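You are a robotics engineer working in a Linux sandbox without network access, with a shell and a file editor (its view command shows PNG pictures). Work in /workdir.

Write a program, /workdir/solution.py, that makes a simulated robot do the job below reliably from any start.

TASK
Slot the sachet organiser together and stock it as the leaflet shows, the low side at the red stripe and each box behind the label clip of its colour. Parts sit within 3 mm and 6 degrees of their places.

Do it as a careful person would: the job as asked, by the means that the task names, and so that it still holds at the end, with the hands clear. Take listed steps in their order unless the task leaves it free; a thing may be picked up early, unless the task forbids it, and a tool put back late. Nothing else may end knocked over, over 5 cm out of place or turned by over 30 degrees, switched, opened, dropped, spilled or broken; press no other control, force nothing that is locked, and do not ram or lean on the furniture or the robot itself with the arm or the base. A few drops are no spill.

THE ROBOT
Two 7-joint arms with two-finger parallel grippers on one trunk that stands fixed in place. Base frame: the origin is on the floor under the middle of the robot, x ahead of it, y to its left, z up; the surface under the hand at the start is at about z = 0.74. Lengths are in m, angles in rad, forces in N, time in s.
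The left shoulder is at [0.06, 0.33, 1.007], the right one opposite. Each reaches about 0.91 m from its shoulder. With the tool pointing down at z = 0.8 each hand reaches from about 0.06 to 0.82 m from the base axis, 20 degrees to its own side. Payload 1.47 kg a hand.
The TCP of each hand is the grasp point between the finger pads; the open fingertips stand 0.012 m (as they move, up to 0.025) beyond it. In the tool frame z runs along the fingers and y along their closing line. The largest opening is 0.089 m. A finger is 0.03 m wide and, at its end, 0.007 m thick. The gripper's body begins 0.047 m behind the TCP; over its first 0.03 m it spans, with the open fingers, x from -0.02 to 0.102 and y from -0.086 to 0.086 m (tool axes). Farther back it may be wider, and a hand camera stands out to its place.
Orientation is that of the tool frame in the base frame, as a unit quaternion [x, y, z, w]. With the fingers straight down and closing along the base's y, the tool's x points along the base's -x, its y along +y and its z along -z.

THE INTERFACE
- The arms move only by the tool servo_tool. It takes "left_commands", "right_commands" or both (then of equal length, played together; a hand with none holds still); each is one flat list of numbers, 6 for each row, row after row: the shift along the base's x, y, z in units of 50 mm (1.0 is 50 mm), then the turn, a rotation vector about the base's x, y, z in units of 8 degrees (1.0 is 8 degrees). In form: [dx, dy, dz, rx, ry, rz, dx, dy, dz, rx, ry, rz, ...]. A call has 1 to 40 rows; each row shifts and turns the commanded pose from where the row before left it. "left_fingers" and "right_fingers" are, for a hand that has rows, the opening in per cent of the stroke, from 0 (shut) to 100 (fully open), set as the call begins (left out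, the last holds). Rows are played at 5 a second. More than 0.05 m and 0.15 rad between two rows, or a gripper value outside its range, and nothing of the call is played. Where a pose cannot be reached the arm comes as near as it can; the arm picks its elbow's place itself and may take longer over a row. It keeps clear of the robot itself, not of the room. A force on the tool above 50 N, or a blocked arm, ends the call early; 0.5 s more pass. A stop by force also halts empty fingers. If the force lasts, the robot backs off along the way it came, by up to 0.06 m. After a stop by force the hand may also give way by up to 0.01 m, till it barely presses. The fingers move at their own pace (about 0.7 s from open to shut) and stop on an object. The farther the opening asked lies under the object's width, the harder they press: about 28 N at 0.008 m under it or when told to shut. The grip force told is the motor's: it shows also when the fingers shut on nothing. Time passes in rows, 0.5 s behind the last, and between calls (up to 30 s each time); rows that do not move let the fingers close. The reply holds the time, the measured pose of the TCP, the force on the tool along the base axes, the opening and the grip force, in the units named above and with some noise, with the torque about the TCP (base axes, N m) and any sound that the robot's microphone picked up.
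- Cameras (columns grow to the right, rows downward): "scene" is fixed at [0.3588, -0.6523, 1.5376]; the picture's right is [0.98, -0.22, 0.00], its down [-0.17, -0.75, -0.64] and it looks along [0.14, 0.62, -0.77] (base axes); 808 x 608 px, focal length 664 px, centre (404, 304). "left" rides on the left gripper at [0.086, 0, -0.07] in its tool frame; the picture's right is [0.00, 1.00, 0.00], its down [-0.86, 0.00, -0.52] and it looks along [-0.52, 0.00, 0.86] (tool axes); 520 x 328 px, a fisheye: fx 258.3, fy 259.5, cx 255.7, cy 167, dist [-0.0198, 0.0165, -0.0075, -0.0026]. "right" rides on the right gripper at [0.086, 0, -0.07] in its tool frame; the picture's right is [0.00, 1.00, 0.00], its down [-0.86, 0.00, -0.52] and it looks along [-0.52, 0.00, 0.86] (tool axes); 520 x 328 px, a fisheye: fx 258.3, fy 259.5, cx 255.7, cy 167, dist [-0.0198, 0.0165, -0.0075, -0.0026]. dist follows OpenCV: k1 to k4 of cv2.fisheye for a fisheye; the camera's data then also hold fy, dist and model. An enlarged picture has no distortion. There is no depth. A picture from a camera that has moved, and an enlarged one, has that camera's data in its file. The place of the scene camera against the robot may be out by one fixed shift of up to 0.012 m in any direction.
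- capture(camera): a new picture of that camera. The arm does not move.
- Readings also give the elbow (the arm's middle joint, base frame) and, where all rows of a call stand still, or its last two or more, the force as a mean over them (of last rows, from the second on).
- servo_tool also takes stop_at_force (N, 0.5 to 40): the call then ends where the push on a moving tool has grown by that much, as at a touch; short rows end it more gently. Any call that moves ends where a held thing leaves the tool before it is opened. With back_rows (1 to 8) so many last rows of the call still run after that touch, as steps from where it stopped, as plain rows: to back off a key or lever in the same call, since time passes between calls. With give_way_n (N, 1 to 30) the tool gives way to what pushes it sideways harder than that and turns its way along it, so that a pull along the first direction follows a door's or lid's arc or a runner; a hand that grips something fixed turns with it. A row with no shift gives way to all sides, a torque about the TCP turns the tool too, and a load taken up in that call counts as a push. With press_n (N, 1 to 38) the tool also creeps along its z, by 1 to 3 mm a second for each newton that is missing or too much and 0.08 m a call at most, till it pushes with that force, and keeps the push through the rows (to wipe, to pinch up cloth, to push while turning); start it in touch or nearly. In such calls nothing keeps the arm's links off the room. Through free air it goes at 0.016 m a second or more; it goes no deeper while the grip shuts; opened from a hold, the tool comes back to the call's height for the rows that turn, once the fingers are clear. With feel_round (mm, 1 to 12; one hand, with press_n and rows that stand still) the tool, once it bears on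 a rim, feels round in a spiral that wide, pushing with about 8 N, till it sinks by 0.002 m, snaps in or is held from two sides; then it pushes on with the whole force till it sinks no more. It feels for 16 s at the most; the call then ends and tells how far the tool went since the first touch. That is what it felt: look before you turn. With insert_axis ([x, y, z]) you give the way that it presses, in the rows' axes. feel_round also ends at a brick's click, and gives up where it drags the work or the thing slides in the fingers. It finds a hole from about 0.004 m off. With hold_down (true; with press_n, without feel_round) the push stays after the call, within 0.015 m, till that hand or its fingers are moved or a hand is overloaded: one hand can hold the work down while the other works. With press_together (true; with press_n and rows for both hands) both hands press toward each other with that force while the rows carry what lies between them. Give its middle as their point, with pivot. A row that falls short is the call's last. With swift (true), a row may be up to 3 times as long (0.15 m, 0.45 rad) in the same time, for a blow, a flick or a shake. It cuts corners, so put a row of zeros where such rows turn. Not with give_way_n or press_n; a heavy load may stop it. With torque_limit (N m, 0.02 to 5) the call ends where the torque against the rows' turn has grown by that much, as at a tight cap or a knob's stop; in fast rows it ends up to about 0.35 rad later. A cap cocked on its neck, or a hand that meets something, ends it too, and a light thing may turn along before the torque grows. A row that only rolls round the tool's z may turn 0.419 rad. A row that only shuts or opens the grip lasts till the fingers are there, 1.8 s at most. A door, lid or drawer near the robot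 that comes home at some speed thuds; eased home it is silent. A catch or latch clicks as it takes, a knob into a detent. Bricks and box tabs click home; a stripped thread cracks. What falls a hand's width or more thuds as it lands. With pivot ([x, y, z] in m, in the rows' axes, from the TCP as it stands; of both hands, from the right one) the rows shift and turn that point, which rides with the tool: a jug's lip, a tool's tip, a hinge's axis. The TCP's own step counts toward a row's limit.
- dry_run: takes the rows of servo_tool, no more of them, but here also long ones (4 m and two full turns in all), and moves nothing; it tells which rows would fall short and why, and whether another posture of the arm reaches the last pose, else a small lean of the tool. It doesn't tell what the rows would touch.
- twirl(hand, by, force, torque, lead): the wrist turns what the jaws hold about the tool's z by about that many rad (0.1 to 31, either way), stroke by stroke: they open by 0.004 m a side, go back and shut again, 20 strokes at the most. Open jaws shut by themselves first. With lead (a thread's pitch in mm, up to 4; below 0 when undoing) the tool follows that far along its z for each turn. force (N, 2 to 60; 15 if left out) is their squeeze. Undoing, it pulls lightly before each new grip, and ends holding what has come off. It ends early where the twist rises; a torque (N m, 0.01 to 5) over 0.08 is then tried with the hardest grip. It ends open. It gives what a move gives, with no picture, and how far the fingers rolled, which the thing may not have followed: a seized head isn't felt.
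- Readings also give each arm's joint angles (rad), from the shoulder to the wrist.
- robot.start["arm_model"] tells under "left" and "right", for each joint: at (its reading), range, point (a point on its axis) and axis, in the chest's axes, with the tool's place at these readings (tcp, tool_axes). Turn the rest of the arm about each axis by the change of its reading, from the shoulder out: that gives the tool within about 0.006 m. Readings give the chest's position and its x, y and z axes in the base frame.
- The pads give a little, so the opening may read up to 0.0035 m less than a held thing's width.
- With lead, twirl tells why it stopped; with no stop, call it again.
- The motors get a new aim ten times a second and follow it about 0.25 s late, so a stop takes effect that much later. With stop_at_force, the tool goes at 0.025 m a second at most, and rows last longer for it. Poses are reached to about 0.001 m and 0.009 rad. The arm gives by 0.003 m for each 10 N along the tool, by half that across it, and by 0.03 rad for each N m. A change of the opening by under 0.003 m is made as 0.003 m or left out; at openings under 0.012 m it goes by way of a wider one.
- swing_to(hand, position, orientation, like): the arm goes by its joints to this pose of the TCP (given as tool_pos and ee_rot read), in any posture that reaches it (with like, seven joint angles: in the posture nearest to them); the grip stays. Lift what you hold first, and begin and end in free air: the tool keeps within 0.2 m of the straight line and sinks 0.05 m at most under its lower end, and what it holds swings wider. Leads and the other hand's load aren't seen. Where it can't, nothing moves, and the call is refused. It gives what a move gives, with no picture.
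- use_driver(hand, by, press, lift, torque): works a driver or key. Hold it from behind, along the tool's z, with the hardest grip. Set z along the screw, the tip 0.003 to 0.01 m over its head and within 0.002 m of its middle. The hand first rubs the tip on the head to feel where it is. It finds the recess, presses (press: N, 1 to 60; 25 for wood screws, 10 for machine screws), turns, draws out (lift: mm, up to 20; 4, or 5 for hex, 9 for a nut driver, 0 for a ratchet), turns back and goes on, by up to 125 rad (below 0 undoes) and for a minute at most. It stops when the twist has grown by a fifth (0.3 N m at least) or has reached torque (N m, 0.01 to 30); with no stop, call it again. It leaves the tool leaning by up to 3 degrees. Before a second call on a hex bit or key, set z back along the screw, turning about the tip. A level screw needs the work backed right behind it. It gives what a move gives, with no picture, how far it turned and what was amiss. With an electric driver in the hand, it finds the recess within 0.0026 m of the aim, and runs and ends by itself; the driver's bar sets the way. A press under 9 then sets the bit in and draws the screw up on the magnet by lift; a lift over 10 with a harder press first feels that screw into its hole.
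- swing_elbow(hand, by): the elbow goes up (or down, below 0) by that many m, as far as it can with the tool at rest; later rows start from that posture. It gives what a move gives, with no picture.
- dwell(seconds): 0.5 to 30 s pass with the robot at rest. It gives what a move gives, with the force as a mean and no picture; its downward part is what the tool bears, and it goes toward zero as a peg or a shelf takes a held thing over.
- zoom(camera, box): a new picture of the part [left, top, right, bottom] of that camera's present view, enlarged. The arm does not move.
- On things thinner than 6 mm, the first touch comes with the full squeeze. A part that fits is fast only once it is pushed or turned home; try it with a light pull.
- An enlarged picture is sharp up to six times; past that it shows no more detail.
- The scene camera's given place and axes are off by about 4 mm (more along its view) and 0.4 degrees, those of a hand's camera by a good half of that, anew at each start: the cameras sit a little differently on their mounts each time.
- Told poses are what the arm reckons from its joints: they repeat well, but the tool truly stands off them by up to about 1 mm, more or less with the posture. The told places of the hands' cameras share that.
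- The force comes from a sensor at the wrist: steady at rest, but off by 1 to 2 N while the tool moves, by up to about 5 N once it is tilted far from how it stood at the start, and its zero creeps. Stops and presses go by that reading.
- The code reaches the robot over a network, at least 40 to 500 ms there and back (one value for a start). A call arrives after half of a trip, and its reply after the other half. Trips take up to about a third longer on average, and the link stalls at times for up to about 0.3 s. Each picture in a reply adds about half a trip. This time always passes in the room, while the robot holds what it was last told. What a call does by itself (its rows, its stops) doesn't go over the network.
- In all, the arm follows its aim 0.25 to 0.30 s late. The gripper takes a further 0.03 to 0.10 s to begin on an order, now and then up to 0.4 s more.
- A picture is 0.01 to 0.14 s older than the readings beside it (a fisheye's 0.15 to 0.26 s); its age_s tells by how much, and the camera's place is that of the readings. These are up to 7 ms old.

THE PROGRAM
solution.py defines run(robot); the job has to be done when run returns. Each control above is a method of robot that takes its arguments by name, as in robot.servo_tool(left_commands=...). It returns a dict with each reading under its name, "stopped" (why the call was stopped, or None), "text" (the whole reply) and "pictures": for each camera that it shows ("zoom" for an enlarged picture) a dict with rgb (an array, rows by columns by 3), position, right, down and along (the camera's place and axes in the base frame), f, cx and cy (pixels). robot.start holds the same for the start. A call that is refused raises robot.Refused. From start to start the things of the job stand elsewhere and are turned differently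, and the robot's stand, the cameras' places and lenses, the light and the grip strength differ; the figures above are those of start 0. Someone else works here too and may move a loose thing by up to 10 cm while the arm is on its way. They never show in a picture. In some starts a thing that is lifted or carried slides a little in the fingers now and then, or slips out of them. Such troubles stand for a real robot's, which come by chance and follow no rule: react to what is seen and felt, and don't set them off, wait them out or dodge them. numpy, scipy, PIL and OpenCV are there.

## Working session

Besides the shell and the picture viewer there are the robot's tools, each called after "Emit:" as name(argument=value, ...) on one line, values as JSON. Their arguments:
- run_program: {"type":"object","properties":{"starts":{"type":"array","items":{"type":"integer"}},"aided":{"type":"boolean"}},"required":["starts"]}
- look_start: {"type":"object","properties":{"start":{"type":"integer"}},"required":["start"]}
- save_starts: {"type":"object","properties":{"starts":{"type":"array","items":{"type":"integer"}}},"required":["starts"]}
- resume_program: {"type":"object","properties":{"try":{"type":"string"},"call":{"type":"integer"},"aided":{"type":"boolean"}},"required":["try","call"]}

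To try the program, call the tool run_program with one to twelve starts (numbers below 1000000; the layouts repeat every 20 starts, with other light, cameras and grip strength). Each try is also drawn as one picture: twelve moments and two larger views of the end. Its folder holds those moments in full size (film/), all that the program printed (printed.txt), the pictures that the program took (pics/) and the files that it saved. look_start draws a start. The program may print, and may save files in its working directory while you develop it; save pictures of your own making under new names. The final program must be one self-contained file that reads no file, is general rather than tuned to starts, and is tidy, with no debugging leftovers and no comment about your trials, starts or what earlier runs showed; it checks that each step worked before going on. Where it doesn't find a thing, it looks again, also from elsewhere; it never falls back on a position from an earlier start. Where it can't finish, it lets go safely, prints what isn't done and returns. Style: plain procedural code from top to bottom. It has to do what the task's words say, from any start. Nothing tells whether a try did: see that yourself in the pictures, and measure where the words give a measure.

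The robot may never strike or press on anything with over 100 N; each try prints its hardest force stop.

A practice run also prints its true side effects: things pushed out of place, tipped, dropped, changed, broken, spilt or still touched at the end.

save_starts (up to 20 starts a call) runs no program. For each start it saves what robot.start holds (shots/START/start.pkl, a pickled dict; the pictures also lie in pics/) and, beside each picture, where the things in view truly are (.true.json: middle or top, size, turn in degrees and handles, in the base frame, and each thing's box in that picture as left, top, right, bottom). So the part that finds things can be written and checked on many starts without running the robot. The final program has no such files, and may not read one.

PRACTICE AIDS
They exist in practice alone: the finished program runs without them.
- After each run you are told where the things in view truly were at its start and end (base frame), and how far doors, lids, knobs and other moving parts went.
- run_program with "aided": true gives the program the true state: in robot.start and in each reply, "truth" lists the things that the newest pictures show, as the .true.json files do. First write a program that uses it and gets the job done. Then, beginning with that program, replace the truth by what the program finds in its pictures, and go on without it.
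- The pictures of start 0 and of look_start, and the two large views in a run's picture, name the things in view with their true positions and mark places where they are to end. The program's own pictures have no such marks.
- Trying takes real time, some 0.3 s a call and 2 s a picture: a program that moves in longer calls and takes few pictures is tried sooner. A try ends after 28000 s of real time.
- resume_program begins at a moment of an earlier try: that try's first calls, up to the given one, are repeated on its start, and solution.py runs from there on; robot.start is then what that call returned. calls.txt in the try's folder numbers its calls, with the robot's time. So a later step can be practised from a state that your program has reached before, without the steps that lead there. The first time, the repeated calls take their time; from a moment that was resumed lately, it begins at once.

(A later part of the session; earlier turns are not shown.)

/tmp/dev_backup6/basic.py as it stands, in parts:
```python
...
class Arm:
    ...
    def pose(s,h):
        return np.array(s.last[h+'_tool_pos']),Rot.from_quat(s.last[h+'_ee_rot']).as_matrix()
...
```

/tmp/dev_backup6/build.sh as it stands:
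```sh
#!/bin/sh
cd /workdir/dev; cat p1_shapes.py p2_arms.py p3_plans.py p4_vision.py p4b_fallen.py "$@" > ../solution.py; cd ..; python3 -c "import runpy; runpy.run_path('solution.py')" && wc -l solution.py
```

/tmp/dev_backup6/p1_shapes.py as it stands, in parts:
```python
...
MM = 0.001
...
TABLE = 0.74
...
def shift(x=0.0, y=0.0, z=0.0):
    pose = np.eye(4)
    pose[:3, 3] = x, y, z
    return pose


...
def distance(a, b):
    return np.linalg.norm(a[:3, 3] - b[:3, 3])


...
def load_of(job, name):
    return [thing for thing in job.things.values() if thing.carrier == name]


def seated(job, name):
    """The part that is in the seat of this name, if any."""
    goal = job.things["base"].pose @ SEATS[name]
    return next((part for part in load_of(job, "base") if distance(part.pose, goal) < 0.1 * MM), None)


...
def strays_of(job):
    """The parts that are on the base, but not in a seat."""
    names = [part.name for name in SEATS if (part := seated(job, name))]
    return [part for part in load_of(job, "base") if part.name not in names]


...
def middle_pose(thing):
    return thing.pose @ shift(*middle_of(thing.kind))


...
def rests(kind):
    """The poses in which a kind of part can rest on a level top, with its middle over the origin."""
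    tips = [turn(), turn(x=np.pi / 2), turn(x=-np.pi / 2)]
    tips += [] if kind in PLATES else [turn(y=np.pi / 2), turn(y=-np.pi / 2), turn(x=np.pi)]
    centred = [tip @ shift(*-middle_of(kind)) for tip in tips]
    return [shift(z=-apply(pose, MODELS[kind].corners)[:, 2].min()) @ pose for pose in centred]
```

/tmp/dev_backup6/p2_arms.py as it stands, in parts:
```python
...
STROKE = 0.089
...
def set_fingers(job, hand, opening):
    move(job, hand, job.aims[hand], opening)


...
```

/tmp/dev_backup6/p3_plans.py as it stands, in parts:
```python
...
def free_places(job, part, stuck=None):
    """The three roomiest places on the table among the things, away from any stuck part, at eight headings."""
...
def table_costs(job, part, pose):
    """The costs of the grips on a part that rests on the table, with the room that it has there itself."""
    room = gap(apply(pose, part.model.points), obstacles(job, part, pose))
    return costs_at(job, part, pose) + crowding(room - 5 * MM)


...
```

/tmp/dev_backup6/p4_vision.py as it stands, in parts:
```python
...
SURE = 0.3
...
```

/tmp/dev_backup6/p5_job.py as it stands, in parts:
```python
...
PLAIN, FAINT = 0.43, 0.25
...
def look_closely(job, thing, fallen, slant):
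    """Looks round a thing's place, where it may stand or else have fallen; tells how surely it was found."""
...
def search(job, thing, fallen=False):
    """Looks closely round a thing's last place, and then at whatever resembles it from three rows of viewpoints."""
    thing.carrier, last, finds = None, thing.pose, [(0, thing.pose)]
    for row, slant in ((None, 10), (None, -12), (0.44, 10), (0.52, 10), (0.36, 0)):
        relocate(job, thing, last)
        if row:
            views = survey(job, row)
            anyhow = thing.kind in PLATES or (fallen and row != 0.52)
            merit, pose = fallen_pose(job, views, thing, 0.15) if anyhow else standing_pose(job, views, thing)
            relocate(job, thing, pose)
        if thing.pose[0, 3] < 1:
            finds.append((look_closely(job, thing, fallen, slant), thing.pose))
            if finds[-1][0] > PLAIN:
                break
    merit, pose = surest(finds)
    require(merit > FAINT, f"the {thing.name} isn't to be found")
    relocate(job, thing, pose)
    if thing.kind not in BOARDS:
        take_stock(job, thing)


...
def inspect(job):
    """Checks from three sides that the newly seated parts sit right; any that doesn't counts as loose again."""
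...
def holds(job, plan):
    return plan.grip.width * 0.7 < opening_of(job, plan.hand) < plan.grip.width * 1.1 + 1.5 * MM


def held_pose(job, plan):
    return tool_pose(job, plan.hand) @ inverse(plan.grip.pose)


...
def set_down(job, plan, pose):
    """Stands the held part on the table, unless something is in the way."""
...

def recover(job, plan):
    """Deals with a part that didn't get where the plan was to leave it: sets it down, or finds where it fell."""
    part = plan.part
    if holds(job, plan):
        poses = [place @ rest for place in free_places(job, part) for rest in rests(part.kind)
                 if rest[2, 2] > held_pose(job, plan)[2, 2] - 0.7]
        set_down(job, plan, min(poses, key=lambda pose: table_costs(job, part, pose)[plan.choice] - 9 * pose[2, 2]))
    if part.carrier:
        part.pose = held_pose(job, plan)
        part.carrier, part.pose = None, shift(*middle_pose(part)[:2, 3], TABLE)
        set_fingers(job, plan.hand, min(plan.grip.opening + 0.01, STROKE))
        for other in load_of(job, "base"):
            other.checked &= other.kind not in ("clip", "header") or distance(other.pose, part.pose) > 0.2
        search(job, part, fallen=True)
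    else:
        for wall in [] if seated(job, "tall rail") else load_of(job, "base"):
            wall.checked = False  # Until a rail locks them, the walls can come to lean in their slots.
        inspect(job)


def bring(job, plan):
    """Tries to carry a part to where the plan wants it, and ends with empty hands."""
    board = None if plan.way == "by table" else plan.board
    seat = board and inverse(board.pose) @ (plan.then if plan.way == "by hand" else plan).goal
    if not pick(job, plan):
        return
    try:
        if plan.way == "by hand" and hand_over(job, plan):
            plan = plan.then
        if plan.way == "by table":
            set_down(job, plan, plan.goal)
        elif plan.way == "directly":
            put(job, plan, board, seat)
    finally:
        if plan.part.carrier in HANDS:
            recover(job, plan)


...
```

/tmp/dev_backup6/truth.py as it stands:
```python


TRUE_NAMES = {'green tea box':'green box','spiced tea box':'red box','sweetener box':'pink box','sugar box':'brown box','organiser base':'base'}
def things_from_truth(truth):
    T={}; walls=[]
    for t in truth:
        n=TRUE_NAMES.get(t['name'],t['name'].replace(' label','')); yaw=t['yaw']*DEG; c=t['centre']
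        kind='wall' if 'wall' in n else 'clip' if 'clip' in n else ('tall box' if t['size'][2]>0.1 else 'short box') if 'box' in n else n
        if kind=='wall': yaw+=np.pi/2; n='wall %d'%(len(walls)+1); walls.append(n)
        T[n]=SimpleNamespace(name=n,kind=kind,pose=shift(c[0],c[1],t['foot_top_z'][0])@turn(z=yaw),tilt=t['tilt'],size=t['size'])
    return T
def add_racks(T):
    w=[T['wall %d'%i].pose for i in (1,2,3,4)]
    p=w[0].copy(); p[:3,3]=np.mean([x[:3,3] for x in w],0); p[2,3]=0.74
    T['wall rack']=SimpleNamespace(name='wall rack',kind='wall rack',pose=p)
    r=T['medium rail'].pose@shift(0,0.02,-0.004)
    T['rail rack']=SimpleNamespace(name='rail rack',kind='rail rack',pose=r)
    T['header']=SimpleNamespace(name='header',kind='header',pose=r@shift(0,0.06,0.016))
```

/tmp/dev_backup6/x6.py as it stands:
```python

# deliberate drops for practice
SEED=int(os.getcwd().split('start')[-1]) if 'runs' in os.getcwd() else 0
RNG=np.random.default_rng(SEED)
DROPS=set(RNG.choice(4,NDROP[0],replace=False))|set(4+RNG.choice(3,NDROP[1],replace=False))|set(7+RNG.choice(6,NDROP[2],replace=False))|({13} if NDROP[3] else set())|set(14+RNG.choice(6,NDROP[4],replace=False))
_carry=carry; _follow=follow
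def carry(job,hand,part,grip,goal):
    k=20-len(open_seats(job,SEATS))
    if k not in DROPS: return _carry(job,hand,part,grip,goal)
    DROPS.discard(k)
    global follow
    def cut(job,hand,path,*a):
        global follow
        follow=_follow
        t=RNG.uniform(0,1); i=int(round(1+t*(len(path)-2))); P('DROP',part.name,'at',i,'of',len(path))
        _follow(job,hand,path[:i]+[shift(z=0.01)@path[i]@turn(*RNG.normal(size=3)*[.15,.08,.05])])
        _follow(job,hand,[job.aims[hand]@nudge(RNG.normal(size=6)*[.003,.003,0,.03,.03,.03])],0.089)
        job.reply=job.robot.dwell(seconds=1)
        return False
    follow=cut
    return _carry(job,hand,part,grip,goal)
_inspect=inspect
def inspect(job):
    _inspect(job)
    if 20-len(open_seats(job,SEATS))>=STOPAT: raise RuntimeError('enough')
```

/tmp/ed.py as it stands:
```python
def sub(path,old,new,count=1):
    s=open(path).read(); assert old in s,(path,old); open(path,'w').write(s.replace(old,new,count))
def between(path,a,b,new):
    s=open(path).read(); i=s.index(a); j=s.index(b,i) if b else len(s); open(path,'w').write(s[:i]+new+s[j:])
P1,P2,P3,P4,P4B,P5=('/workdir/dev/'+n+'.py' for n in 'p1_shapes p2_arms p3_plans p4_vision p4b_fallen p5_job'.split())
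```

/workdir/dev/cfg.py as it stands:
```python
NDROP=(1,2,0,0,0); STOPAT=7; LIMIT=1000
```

```bash
cd /workdir; for r in runs/034_*; do echo == $r; tail -n +21 $r/log.txt | grep -v "sight =\|locate = .* True\|lower =\|put $" | cut -c1-170; done
```

```text
== runs/034_start163
  68 pick wall 1 left cost 0.1 grip [ 0.  0. 67.] lean 0 call 42 directly
 113 pick = True (-1.3 0.5 0.4|-0.2) w 5.3
 127  insert = True h -0.6 (-0.1 -1.0 0.0|-0.2) track [ 1.  -1.1 -0.6 -0.1 -0.2  0.1]
 131 put = True (-0.1 -1.0 0.0|-0.2)
 131 pick wall 2 left cost 0.2 grip [ 0.  0. 67.] lean 0 call 57 directly
 143 pick = True (-0.4 -0.2 -0.3|-0.2) w 4.9
 143  DROP wall 2 at 6 of 10
 149 put = False (-0.9 -39.6 0.0|-0.2)
 149 recover wall 2 (44.0 -55.8 -150.5|-98.8) tilt 91 w 88.9
 150  search wall 2 call 67
 165   fallen_pose = wall 2 v19-21 0.73 mid [ 592. -105.  752.] tilt 92 TRUE d [ 0. -1.  1.] tilt 91
 186   fallen_pose = wall 2 v19-24 0.71 mid [ 592. -105.  752.] tilt 92 TRUE d [ 0. -1.  1.] tilt 91
 186  search = wall 2 on None mid [ 592. -105.  752.] tilt 92 TRUE d [ 0. -1.  1.] tilt 91
 186 pick wall 2 right cost 14.9 grip [-28.  16.  36.] lean 999 call 86 by hand
 207 pick = True (2.3 -12.4 48.7|-101.4) tilt 91 w 71.8
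 207 hand_over at [0.326 0.    0.978] yaw 90 to [25.  0. 75.] lean 0 call 93
 232 hand_over = True (0.2 -26.3 21.9|0.1) tilt 45 w 4.9
 248  insert = True h 1.2 (-0.4 0.0 0.0|0.1) track [-0.3 -0.4  1.2 -0.2 -0.2 -0. ]
 252 put = True (-0.4 0.0 0.0|0.1)
 252 pick wall 3 right cost 0.4 grip [ 0.  0. 67.] lean 0 call 111 directly
 270 pick = True (-0.1 -0.6 0.5|-0.3) w 4.9
 284  insert = True h -0.3 (0.1 0.0 0.0|0.2) track [ 0.2 -0.2 -0.3 -0.2  0.1  0.2]
 288 put = True (0.5 -0.9 0.0|0.2)
 288 pick wall 4 right cost 0.1 grip [ 0.  0. 67.] lean 0 call 126 directly
 303 pick = True (0.7 -0.5 -0.3|-0.2) w 4.9
 316  insert = True h -0.0 (0.7 0.2 0.0|0.1) track [ 0.2 -0.3 -0.   0.  -0.2 -0.1]
 320 put = True (0.1 -1.1 0.0|0.1)
 320 inspect 
 336  measure = wall 1 v37 True 0.79 (-0.4 -0.1 -0.2|0.2) true (-0.4 0.5 0.0|0.0)
 336  measure = wall 2 v37 True 0.68 (0.5 0.0 -0.0|-0.0) true (-0.0 0.9 0.0|0.0)
 336  measure = wall 3 v37 True 0.69 (-0.1 0.1 -0.0|0.0) true (-0.3 0.0 0.0|0.0)
 336  measure = wall 4 v37 True 0.72 (-0.3 0.2 -0.2|0.1) true (-0.9 0.1 0.0|0.0)
 336 pick tall rail left cost 0.0 grip [ 0.  0. 79.] lean 0 call 148 directly
 360 pick = True (0.1 0.2 0.2|-0.4) w 4.9
 360  DROP tall rail at 6 of 13
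 363  MOVED call 156 servo_tool wall 1 [561. 121. 746.] -> [559. 117. 746.] dyaw 0 tilt 6 hand [537. 195. 956.]
 366 put = False (135.3 14.5 9.0|-50.4) tilt 91
 366 recover tall rail (20.6 -37.0 -124.2|-43.5) tilt 91 w 88.9
 368  search tall rail call 158
 377   fallen_pose = tall rail v39-41 0.86 mid [504. 221. 758.] tilt 91 TRUE d [-1. -1. -0.] tilt 91
 405   fallen_pose = tall rail v39-44 0.83 mid [504. 221. 758.] tilt 91 TRUE d [-1. -1. -0.] tilt 91
 405  search = tall rail on None mid [504. 221. 758.] tilt 91 TRUE d [-1. -1. -0.] tilt 91
 405 pick tall rail left cost 17.9 grip [12. 13. 40.] lean 999 call 176 by hand
 426 pick = True (-1.4 -5.9 43.0|0.1) tilt 91 w 80.9
 426 hand_over at [0.36  0.03  0.982] yaw 0 to [-65.   0.  79.] lean 0 call 183
 447 hand_over = True (-0.1 -23.1 19.3|-0.3) tilt 45 w 4.9
 454  STOP call 198 servo_tool force [553. -58. 869.] [-1. -2.  1.]
 454  MOVED call 198 servo_tool wall 2 [536.  55. 746.] -> [537.  58. 746.] dyaw 0 tilt 5 hand [552. -59. 939.]
 454  MOVED call 198 servo_tool wall 3 [510. -12. 746.] -> [512.  -8. 746.] dyaw 0 tilt 5 hand [552. -59. 939.]
 454  MOVED call 198 servo_tool wall 4 [484. -78. 746.] -> [486. -74. 746.] dyaw 0 tilt 5 hand [552. -59. 939.]
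 465  FEEL ['the right tool went since the first touch: [-0.002, -0.0057, -0.0053]']
 465  MOVED call 200 servo_tool wall 1 [561. 120. 746.] -> [559. 116. 746.] dyaw 0 tilt 6 hand [553. -58. 868.]
 465  MOVED call 200 servo_tool wall 2 [537.  58. 746.] -> [536.  55. 746.] dyaw 0 tilt 0 hand [553. -58. 868.]
 465  MOVED call 200 servo_tool wall 3 [512.  -8. 746.] -> [510. -12. 746.] dyaw 0 tilt 0 hand [553. -58. 868.]
 465  MOVED call 200 servo_tool wall 4 [486. -74. 746.] -> [484. -79. 747.] dyaw 0 tilt 1 hand [553. -58. 868.]
 476  insert = False h 30.9 (-3.6 -0.8 24.0|0.1) tilt 5 track [-2.1 -0.7 30.9  0.2 -1.8  0.6]
 480  STOP call 206 servo_tool force [553. -59. 876.] [-1.  0.  0.]
 484  MOVED call 207 servo_tool wall 2 [536.  54. 746.] -> [537.  58. 746.] dyaw 0 tilt 5 hand [553. -59. 876.]
 484  MOVED call 207 servo_tool wall 3 [511. -12. 746.] -> [512.  -8. 746.] dyaw 0 tilt 5 hand [553. -59. 876.]
 484  MOVED call 207 servo_tool wall 4 [485. -78. 746.] -> [487. -74. 746.] dyaw 0 tilt 5 hand [553. -59. 876.]
 490  FEEL ['the right tool went since the first touch: [-0.0032, -0.0057, -0.0071]']
 490  MOVED call 208 servo_tool wall 1 [561. 120. 746.] -> [560. 116. 746.] dyaw 0 tilt 6 hand [554. -58. 868.]
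 490  MOVED call 208 servo_tool wall 2 [537.  58. 746.] -> [536.  54. 746.] dyaw 0 tilt 0 hand [554. -58. 868.]
 490  MOVED call 208 servo_tool wall 3 [512.  -8. 746.] -> [510. -12. 746.] dyaw 0 tilt 1 hand [554. -58. 868.]
 490  MOVED call 208 servo_tool wall 4 [487. -74. 746.] -> [485. -79. 746.] dyaw 0 tilt 1 hand [554. -58. 868.]
 502  insert = False h 30.2 (-3.4 -1.3 24.0|-0.2) tilt 5 track [-2.3 -1.1 30.2 -0.2 -1.9 -0.3]
 502 put = False (-2.5 -1.6 -81.2|0.1) tilt 5
 502 recover tall rail (-1.4 -0.2 -6.2|0.1) tilt 5 w 5.3
 502  set_down [ 0.55 -0.38  0.74]
 522  set_down = None (-3.0 -1.0 0.0|0.0)
 522  inspect 
 537   measure = wall 1 v54 True 0.69 (0.2 -6.9 -0.6|-1.6) true (0.1 -3.6 0.0|0.0) tilt 5
 537   measure = wall 2 v54 True 0.68 (0.2 0.2 -0.5|-0.1) true (-0.0 0.9 0.0|0.0)
 537   measure = wall 3 v54 True 0.69 (0.4 0.0 -0.6|0.0) true (0.6 0.4 0.0|0.0)
 537   measure = wall 4 v54 True 0.72 (-0.2 -0.1 -0.5|0.3) true (0.0 0.5 0.0|0.0)
 537 search medium rail call 223
 550  fallen_pose = medium rail v55-57 0.39 mid [464. 361. 777.] tilt 0 TRUE d [-1. -0.  1.] tilt 0
 570  fallen_pose = medium rail v55-60 0.41 mid [464. 361. 777.] tilt 0 TRUE d [-1. -0.  1.] tilt 0
 588  fallen_pose = medium rail v61-63 0.29 mid [467. 362. 778.] tilt 6 TRUE d [-4. -1. -0.] tilt 0
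 615  fallen_pose = medium rail v61-66 0.38 mid [464. 361. 777.] tilt 1 TRUE d [-1. -0.  1.] tilt 0
 643  fallen_pose = medium rail v67-74 0.22 mid [681.  66. 769.] tilt 19 TRUE d [-218.  295.    9.] tilt 0
 664  fallen_pose = medium rail v75-77 0.20 mid [691.  69. 782.] tilt 174 TRUE d [-228.  292.   -4.] tilt 0
 693  fallen_pose = medium rail v78-85 0.25 mid [690. 137. 775.] tilt 14 TRUE d [-227.  224.    3.] tilt 0
 712  fallen_pose = medium rail v86-88 0.28 mid [707. 110. 777.] tilt 167 TRUE d [-244.  251.    1.] tilt 0
 731  fallen_pose = medium rail v86-91 0.21 mid [692.  93. 782.] tilt 7 TRUE d [-229.  268.   -4.] tilt 0
 761  fallen_pose = medium rail v92-99 0.30 mid [470. 361. 776.] tilt 12 TRUE d [-7.  0.  2.] tilt 0
 781  fallen_pose = medium rail v100-102 0.36 mid [464. 361. 778.] tilt 1 TRUE d [-1. -0.  0.] tilt 0
 809  fallen_pose = medium rail v100-105 0.33 mid [468. 361. 778.] tilt 8 TRUE d [-5.  0. -0.] tilt 0
 809 search = medium rail on None mid [464. 361. 777.] tilt 0 TRUE d [-1. -0.  1.] tilt 0
 809 pick wall 1 left cost 0.0 grip [ 0.  0. 67.] lean 0 call 352 directly
 828 pick = True (-0.9 -0.5 1.3|0.6) tilt 1 w 5.3
 828  STOP call 360 servo_tool force [562. 117. 819.] [-1.  0. -0.]
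 834  FEEL ['the left tool went since the first touch: [0.0003, 0.0044, -0.008]']
 842  insert = True h -1.4 (-0.3 -0.4 0.0|0.0) tilt 1 track [ 1.5 -1.5 -1.4 -1.  -1.  -0.4]
 845 put = True (-0.3 -0.4 0.0|0.0)
 845 inspect 
 857  measure = wall 1 v109 True 0.79 (0.1 -0.0 -0.1|-0.2) true (0.6 0.8 0.0|0.0)
 857 pick tall rail right cost 0.4 grip [ 4.  0. 78.] lean -10 call 372 directly
 876 pick = True (-0.9 -0.7 0.3|-0.4) w 4.9
 894  insert = True h -0.3 (-0.1 1.5 0.0|0.2) track [ 0.5  1.3 -0.3  0.2 -0.1  0.1]
 898 put = True (-0.1 1.5 0.0|0.2)
 898 inspect 
 912  measure = tall rail v115 True 0.81 (-0.7 0.2 -0.5|-0.1) true (-0.7 0.6 -0.0|0.0)
 912 pick medium rail left cost 0.1 grip [ 0.  0. 65.] lean 0 call 394 directly
 929 pick = True (-0.4 -0.1 0.8|-0.2) w 4.9
 929  DROP medium rail at 11 of 12
 936 put = False (316.4 42.5 9.9|-14.4)
 936 recover medium rail (18.6 -89.2 -108.4|3.4) w 88.5
 938  search medium rail call 404
 948   fallen_pose = medium rail v117-119 0.37 mid [470.  42. 788.] tilt 0 TRUE d [-0. -0. -0.] tilt 0
 965   fallen_pose = medium rail v117-122 0.33 mid [471.  42. 788.] tilt 0 TRUE d [-1. -0. -0.] tilt 0
 984   fallen_pose = medium rail v123-125 0.18 mid [470.  59. 787.] tilt 169 TRUE d [ -0. -17.   1.] tilt 0
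1003 FINAL slot 1(-0.4 0.5 0.0|0.0) slot 2(-0.0 0.9 0.0|0.0) slot 3(0.6 0.4 0.0|0.0) slot 4(0.0 0.5 0.0|0.0) tall rail(-0.7 0.6 0.0|0.0) medium rail(-0.6 -57.0 0.0|0.0) l
1003 real 1491 s, calls 434, views 129 cpu 187 {'swing_to': 471, 'zoom': 207, 'servo_tool': 623, 'dwell': 6}
== runs/034_start179
  59 pick wall 1 right cost 0.3 grip [ 0.  0. 67.] lean 0 call 42 directly
 106 pick = True (1.6 -0.7 -0.2|-0.1) w 4.8
 119  insert = True h 0.1 (0.9 -0.1 0.0|-0.2) track [-1.3  0.7  0.1 -0.1  0.1 -0. ]
 122 put = True (0.9 -0.1 0.0|-0.2)
 122 pick wall 2 right cost 0.1 grip [ 0.  0. 67.] lean 0 call 58 directly
 138 pick = True (0.7 -0.1 0.2|0.3) w 4.8
 152  insert = True h -0.0 (1.0 -0.0 0.0|0.0) track [ 0.5  0.5 -0.   0.   0.2  0. ]
 156 put = True (1.0 -0.0 0.0|0.0)
 156 pick wall 4 right cost 0.1 grip [ 0.  0. 67.] lean 0 call 72 directly
 167 pick = True (-0.7 -0.2 -0.3|-0.0) w 4.8
 180  insert = True h 0.4 (0.6 0.3 0.0|0.3) tilt 1 track [ 0.4  0.1  0.4 -0.4  0.1  0.2]
 185 put = True (0.5 -0.7 0.0|0.3)
 185 pick wall 3 right cost 0.0 grip [ 0.  0. 67.] lean 0 call 86 directly
 197 pick = True (0.3 -0.0 0.5|-0.0) w 4.8
 197  DROP wall 3 at 13 of 15
 204 put = False (2.4 232.2 -2.0|-85.0) tilt 6
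 204 recover wall 3 (-48.8 22.5 -133.0|161.7) tilt 90 w 88.8
 205  search wall 3 call 96
 214   fallen_pose = wall 3 v25-27 0.77 mid [558. -57. 758.] tilt 90 TRUE d [ 0. -0. -2.] tilt 90
 235   fallen_pose = wall 3 v25-30 0.72 mid [557. -56. 758.] tilt 90 TRUE d [ 1. -1. -2.] tilt 90
 235  search = wall 3 on base mid [557. -56. 758.] tilt 90 TRUE d [ 1. -1. -2.] tilt 90
 235 pick wall 3 left cost 15.0 grip [-42. -17.  34.] lean 999 call 115 by hand
 262 pick = True (0.7 4.0 49.6|-74.7) tilt 90 w 67.3
 262 hand_over at [0.326 0.    0.978] yaw -90 to [25.  0. 75.] lean 0 call 123
 283 hand_over = True (0.8 25.7 22.3|-0.7) tilt 45 w 4.8
 298  insert = True h 0.5 (0.3 0.3 0.0|0.2) track [-0.6  0.3  0.5 -0.2  0.  -0. ]
 302 put = True (0.2 -0.7 0.0|0.2)
 302 inspect 
 310  measure = wall 1 v37 True 0.72 (0.4 -0.1 0.2|-0.0) true (0.9 -0.2 0.0|0.0)
 310  measure = wall 2 v37 True 0.62 (0.9 0.1 1.1|0.1) true (0.1 0.1 0.0|0.0)
 310  measure = wall 3 v37 True 0.56 (-0.2 -0.2 0.2|-0.1) true (0.2 -0.7 0.0|0.0)
 310  measure = wall 4 v37 True 0.52 (-0.1 6.5 0.5|1.9) true (0.1 3.7 0.0|0.0) tilt 6
 310 pick wall 4 right cost 0.0 grip [ 0.  0. 67.] lean 0 call 148 directly
 327 pick = True (0.2 0.7 0.1|-1.2) tilt 2 w 5.6
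 327  STOP call 155 servo_tool force [ 614. -115.  821.] [-0. -0.  1.]
 332  FEEL ['the right tool went since the first touch: [-0.0005, -0.0019, -0.0002]']
 352  insert = False h 7.9 (1.1 4.8 8.0|0.2) tilt 3 track [ 1.3  6.9  7.9  2.3 -0.1  0.2]
 365  insert = True h -0.1 (0.4 0.3 0.0|0.3) tilt 1 track [ 0.1  0.3 -0.1  0.   0.   0.1]
 369 put = True (0.3 -0.7 0.0|0.3)
 369 inspect 
 378  measure = wall 4 v43 True 0.52 (-0.1 -0.0 0.8|-0.0) true (-0.3 -0.3 0.0|0.0)
 378 pick tall rail left cost 2.1 grip [ 4.  0. 78.] lean -10 call 173 directly
 400 pick = True (0.8 -0.7 -0.3|-0.5) tilt 1 w 4.8
 400  DROP tall rail at 10 of 18
 407 put = False (212.8 -96.7 10.0|-64.3) tilt 89
 407 recover tall rail (-14.7 -54.8 -121.5|-5.5) tilt 89 w 88.8
 408  search tall rail call 184
 416   fallen_pose = tall rail v45-47 0.82 mid [547.  47. 757.] tilt 89 TRUE d [ 1. -1.  1.] tilt 89
 435   fallen_pose = tall rail v45-50 0.63 mid [547.  47. 757.] tilt 89 TRUE d [ 1. -1.  1.] tilt 89
 435  search = tall rail on None mid [547.  47. 757.] tilt 89 TRUE d [ 1. -1.  1.] tilt 89
 435 pick tall rail left cost 16.5 grip [ 0. 13. 40.] lean 999 call 202 by hand
 456 pick = True (0.6 -3.6 42.7|0.5) tilt 89 w 81.0
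 456 hand_over at [0.36  0.03  0.982] yaw 0 to [-65.   0.  79.] lean 0 call 209
 478 hand_over = True (-1.3 -22.7 12.0|0.3) tilt 44 w 4.8
 482  STOP call 224 servo_tool force [ 514. -184.  840.] [ 2. -2.  1.]
 490  insert = True h 7.4 (-0.5 -1.0 0.0|-0.1) track [ 1.3 -1.   7.4 -0.1 -0.1  0. ]
 493 put = True (-0.5 -1.0 0.0|-0.1)
 493 inspect 
 503  measure = tall rail v57 True 0.67 (-0.7 0.1 0.6|0.1) true (-0.9 0.8 0.0|0.0)
 503 pick medium rail left cost 0.4 grip [ 4.  0. 64.] lean -10 call 234 directly
 525 pick = True (0.1 -0.2 0.4|-0.5) w 4.8
 525  DROP medium rail at 2 of 17
 529 put = False (19.1 21.3 12.0|-3.4) tilt 90
 529 recover medium rail (13.3 58.7 -115.4|0.2) tilt 90 w 88.8
 531  search medium rail call 245
 540   fallen_pose = medium rail v59-61 0.74 mid [564. 254. 759.] tilt 90 TRUE d [ 0. -0. -1.] tilt 90
 562   fallen_pose = medium rail v59-64 0.67 mid [563. 254. 758.] tilt 90 TRUE d [ 1. -0. -0.] tilt 90
 562  search = medium rail on None mid [563. 254. 758.] tilt 90 TRUE d [ 1. -0. -0.] tilt 90
 562 pick medium rail left cost 23.5 grip [-72.  18.  31.] lean 999 call 264 by hand
 588 pick = True (0.0 -3.0 34.0|-0.5) tilt 90 w 62.9
 588 hand_over at [0.36  0.024 0.988] yaw 0 to [ 0.  0. 65.] lean 0 call 271
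 610 hand_over = True (1.5 -18.9 14.2|0.1) tilt 45 w 4.8
 622  insert = True h 0.8 (1.2 -0.6 0.0|0.1) track [ 1.1 -1.   0.8 -0.2 -0.1  0.1]
 626 put = True (1.2 -0.6 0.0|0.1)
 626 inspect 
 636  measure = medium rail v71 True 0.71 (0.8 0.1 1.3|0.1) true (0.1 1.0 0.0|0.0)
 636 pick low rail left cost 0.4 grip [ 4.  0. 46.] lean -10 call 296 directly
 661 pick = True (0.1 0.6 -0.1|0.0) w 4.8
 674  insert = True h -0.3 (0.4 1.2 0.0|-0.1) track [ 0.2  1.1 -0.3 -0.  -0.  -0. ]
 678 put = True (0.4 1.2 0.0|-0.1)
 678 inspect 
 691  measure = low rail v77 True 0.65 (0.2 -0.3 0.1|0.0) true (1.0 -0.4 -0.0|0.0)
 698 FINAL slot 1(-0.9 0.2 0.0|1.0) slot 2(-0.3 -0.3 0.0|1.0) slot 3(0.2 -0.7 0.0|1.0) slot 4(-0.1 -0.1 0.0|1.0) tall rail(-0.1 -0.7 0.0|0.0) medium rail(-0.1 -1.0 0.0|0.
 698 real 1088 s, calls 319, views 77 cpu 147 {'swing_to': 239, 'zoom': 110, 'servo_tool': 590, 'dwell': 5}
```

```bash
cd /workdir; cat > /tmp/e3.py <<'EOF'
exec(open('/tmp/ed.py').read())
sub(P5,'''            finds.append((look_closely(job, thing, fallen, slant), thing.pose))
            if finds[-1][0] > PLAIN:
                break
''','''            merit = look_closely(job, thing, fallen, slant)
            again = any(distance(pose, thing.pose) < 4 * MM for _, pose in finds)
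            finds.append((merit, thing.pose))
            if merit > (SURE if again else PLAIN):
                break
''')
between(P5,'def recover(job, plan):','def bring(','''def recover(job, plan):
    """Deals with a part that didn't get where the plan was to leave it: sets it down, or finds where it fell."""
    part = plan.part
    for wall in [] if seated(job, "tall rail") else load_of(job, "base"):
        wall.checked = False  # Until a rail locks them, the walls can come to lean in their slots.
    if holds(job, plan):
        poses = [place @ rest for place in free_places(job, part) for rest in rests(part.kind)
                 if rest[2, 2] > held_pose(job, plan)[2, 2] - 0.7]
        set_down(job, plan, min(poses, key=lambda pose: table_costs(job, part, pose)[plan.choice] - 9 * pose[2, 2]))
    if part.carrier:
        part.pose = held_pose(job, plan)
        part.carrier, part.pose = None, shift(*middle_pose(part)[:2, 3], TABLE)
        set_fingers(job, plan.hand, min(plan.grip.opening + 0.01, STROKE))
        for other in load_of(job, "base"):
            other.checked &= other.kind not in ("clip", "header") or distance(other.pose, part.pose) > 0.2
        search(job, part, fallen=True)
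    if not strays_of(job):
        inspect(job)


''')
EOF
python3 /tmp/e3.py; echo "NDROP=(0,0,2,1,2); STOPAT=99; LIMIT=1900" > dev/cfg.py; sh dev/build.sh p5_job.py truth.py dbg.py cfg.py x6.py
```

```text
1948 solution.py
```

Emit:
run_program(starts=[170,173], aided=true)

```text
start 170: the program ran to its end; ended at 1793 s after 785 calls; force stops 0; side effects: none; picture: runs/035_start170/film.png
truly, at the start (base frame, m): organiser base middle [0.656, 0.054, 0.747], turned -105.0 degrees; sloping wall middle [0.663, -0.147, 0.797], turned -108.0 degrees; sloping wall middle [0.65, -0.185, 0.797], turned -108.0 degrees; sloping wall middle [0.637, -0.223, 0.797], turned -108.0 degrees; sloping wall middle [0.625, -0.261, 0.797], turned -108.0 degrees; low rail middle [0.597, 0.392, 0.769], turned -91.0 degrees; medium rail middle [0.637, 0.391, 0.778], turned -91.0 degrees; tall rail middle [0.677, 0.39, 0.787], turned -91.0 degrees; green label clip middle [0.509, 0.094, 0.751], turned -62.0 degrees; green tea box middle [0.462, 0.296, 0.777], turned -101.0 degrees; red label clip middle [0.419, -0.079, 0.751], turned -117.0 degrees; spiced tea box middle [0.498, -0.336, 0.777], turned -106.0 degrees; pink label clip middle [0.411, 0.2, 0.751], turned -84.0 degrees; sweetener box middle [0.497, 0.383, 0.777], turned -94.0 degrees; brown label clip middle [0.49, -0.043, 0.751], turned -121.0 degrees; sugar box middle [0.631, -0.388, 0.796], turned -90.0 degrees
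truly, at the end (base frame, m): organiser base middle [0.657, 0.054, 0.747], turned -105.0 degrees; sloping wall middle [0.684, 0.157, 0.795], turned -105.0 degrees; sloping wall middle [0.666, 0.089, 0.795], turned -105.0 degrees; sloping wall middle [0.647, 0.02, 0.795], turned -105.0 degrees; sloping wall middle [0.629, -0.049, 0.795], turned -105.0 degrees; low rail middle [0.601, 0.07, 0.779], turned -105.0 degrees; medium rail middle [0.656, 0.054, 0.788], turned -105.0 degrees; tall rail middle [0.711, 0.039, 0.797], turned -105.0 degrees; green label clip middle [0.62, 0.138, 0.797], turned 75.0 degrees; green tea box middle [0.648, 0.13, 0.791], turned -105.0 degrees; red label clip middle [0.601, 0.07, 0.797], turned -105.0 degrees; spiced tea box middle [0.628, 0.064, 0.791], turned 75.0 degrees; pink label clip middle [0.583, 0.001, 0.797], turned -105.0 degrees; sweetener box middle [0.609, -0.005, 0.791], turned 75.0 degrees; brown label clip middle [0.675, 0.122, 0.815], turned 75.0 degrees; sugar box middle [0.703, 0.115, 0.81], turned -105.0 degrees
The organiser is slotted together and stocked.

start 173: the program ran to its end; ended at 1949 s after 787 calls; force stops 0; side effects: none; picture: runs/035_start173/film.png
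truly, at the start (base frame, m): organiser base middle [0.385, 0.087, 0.747], turned -94.0 degrees; sloping wall middle [0.484, -0.133, 0.797], turned -93.0 degrees; sloping wall middle [0.482, -0.173, 0.797], turned -93.0 degrees; sloping wall middle [0.48, -0.213, 0.797], turned -93.0 degrees; sloping wall middle [0.478, -0.253, 0.797], turned -93.0 degrees; low rail middle [0.42, 0.448, 0.769], turned -108.0 degrees; medium rail middle [0.458, 0.436, 0.778], turned -108.0 degrees; tall rail middle [0.496, 0.423, 0.787], turned -108.0 degrees; green label clip middle [0.236, 0.186, 0.751], turned -96.0 degrees; green tea box middle [0.316, 0.288, 0.777], turned -84.0 degrees; red label clip middle [0.355, -0.086, 0.751], turned -127.0 degrees; spiced tea box middle [0.343, -0.247, 0.777], turned -64.0 degrees; pink label clip middle [0.26, 0.308, 0.751], turned 42.0 degrees; sweetener box middle [0.321, 0.378, 0.777], turned -79.0 degrees; brown label clip middle [0.225, 0.061, 0.751], turned -97.0 degrees; sugar box middle [0.391, -0.37, 0.796], turned 162.0 degrees
truly, at the end (base frame, m): organiser base middle [0.385, 0.087, 0.747], turned -94.0 degrees; sloping wall middle [0.393, 0.193, 0.795], turned -94.0 degrees; sloping wall middle [0.387, 0.122, 0.795], turned -94.0 degrees; sloping wall middle [0.377, -0.02, 0.795], turned -94.0 degrees; sloping wall middle [0.382, 0.051, 0.795], turned -94.0 degrees; low rail middle [0.328, 0.09, 0.779], turned 86.0 degrees; medium rail middle [0.385, 0.087, 0.788], turned 86.0 degrees; tall rail middle [0.442, 0.082, 0.797], turned -94.0 degrees; green label clip middle [0.236, 0.186, 0.751], turned -96.0 degrees; green tea box middle [0.316, 0.288, 0.777], turned -84.0 degrees; red label clip middle [0.53, -0.04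, 0.751], turned 135.0 degrees; spiced tea box middle [0.343, -0.247, 0.777], turned -64.0 degrees; pink label clip middle [0.53, 0.052, 0.751], turned 46.0 degrees; sweetener box middle [0.321, 0.378, 0.777], turned -79.0 degrees; brown label clip middle [0.225, 0.061, 0.751], turned -97.0 degrees; sugar box middle [0.391, -0.37, 0.796], turned 162.0 degrees
Stopped, because time. Not done: green clip, red clip, pink clip, brown clip, yellow clip, header, brown box, blue box, yellow box, green box, red box, pink box
```

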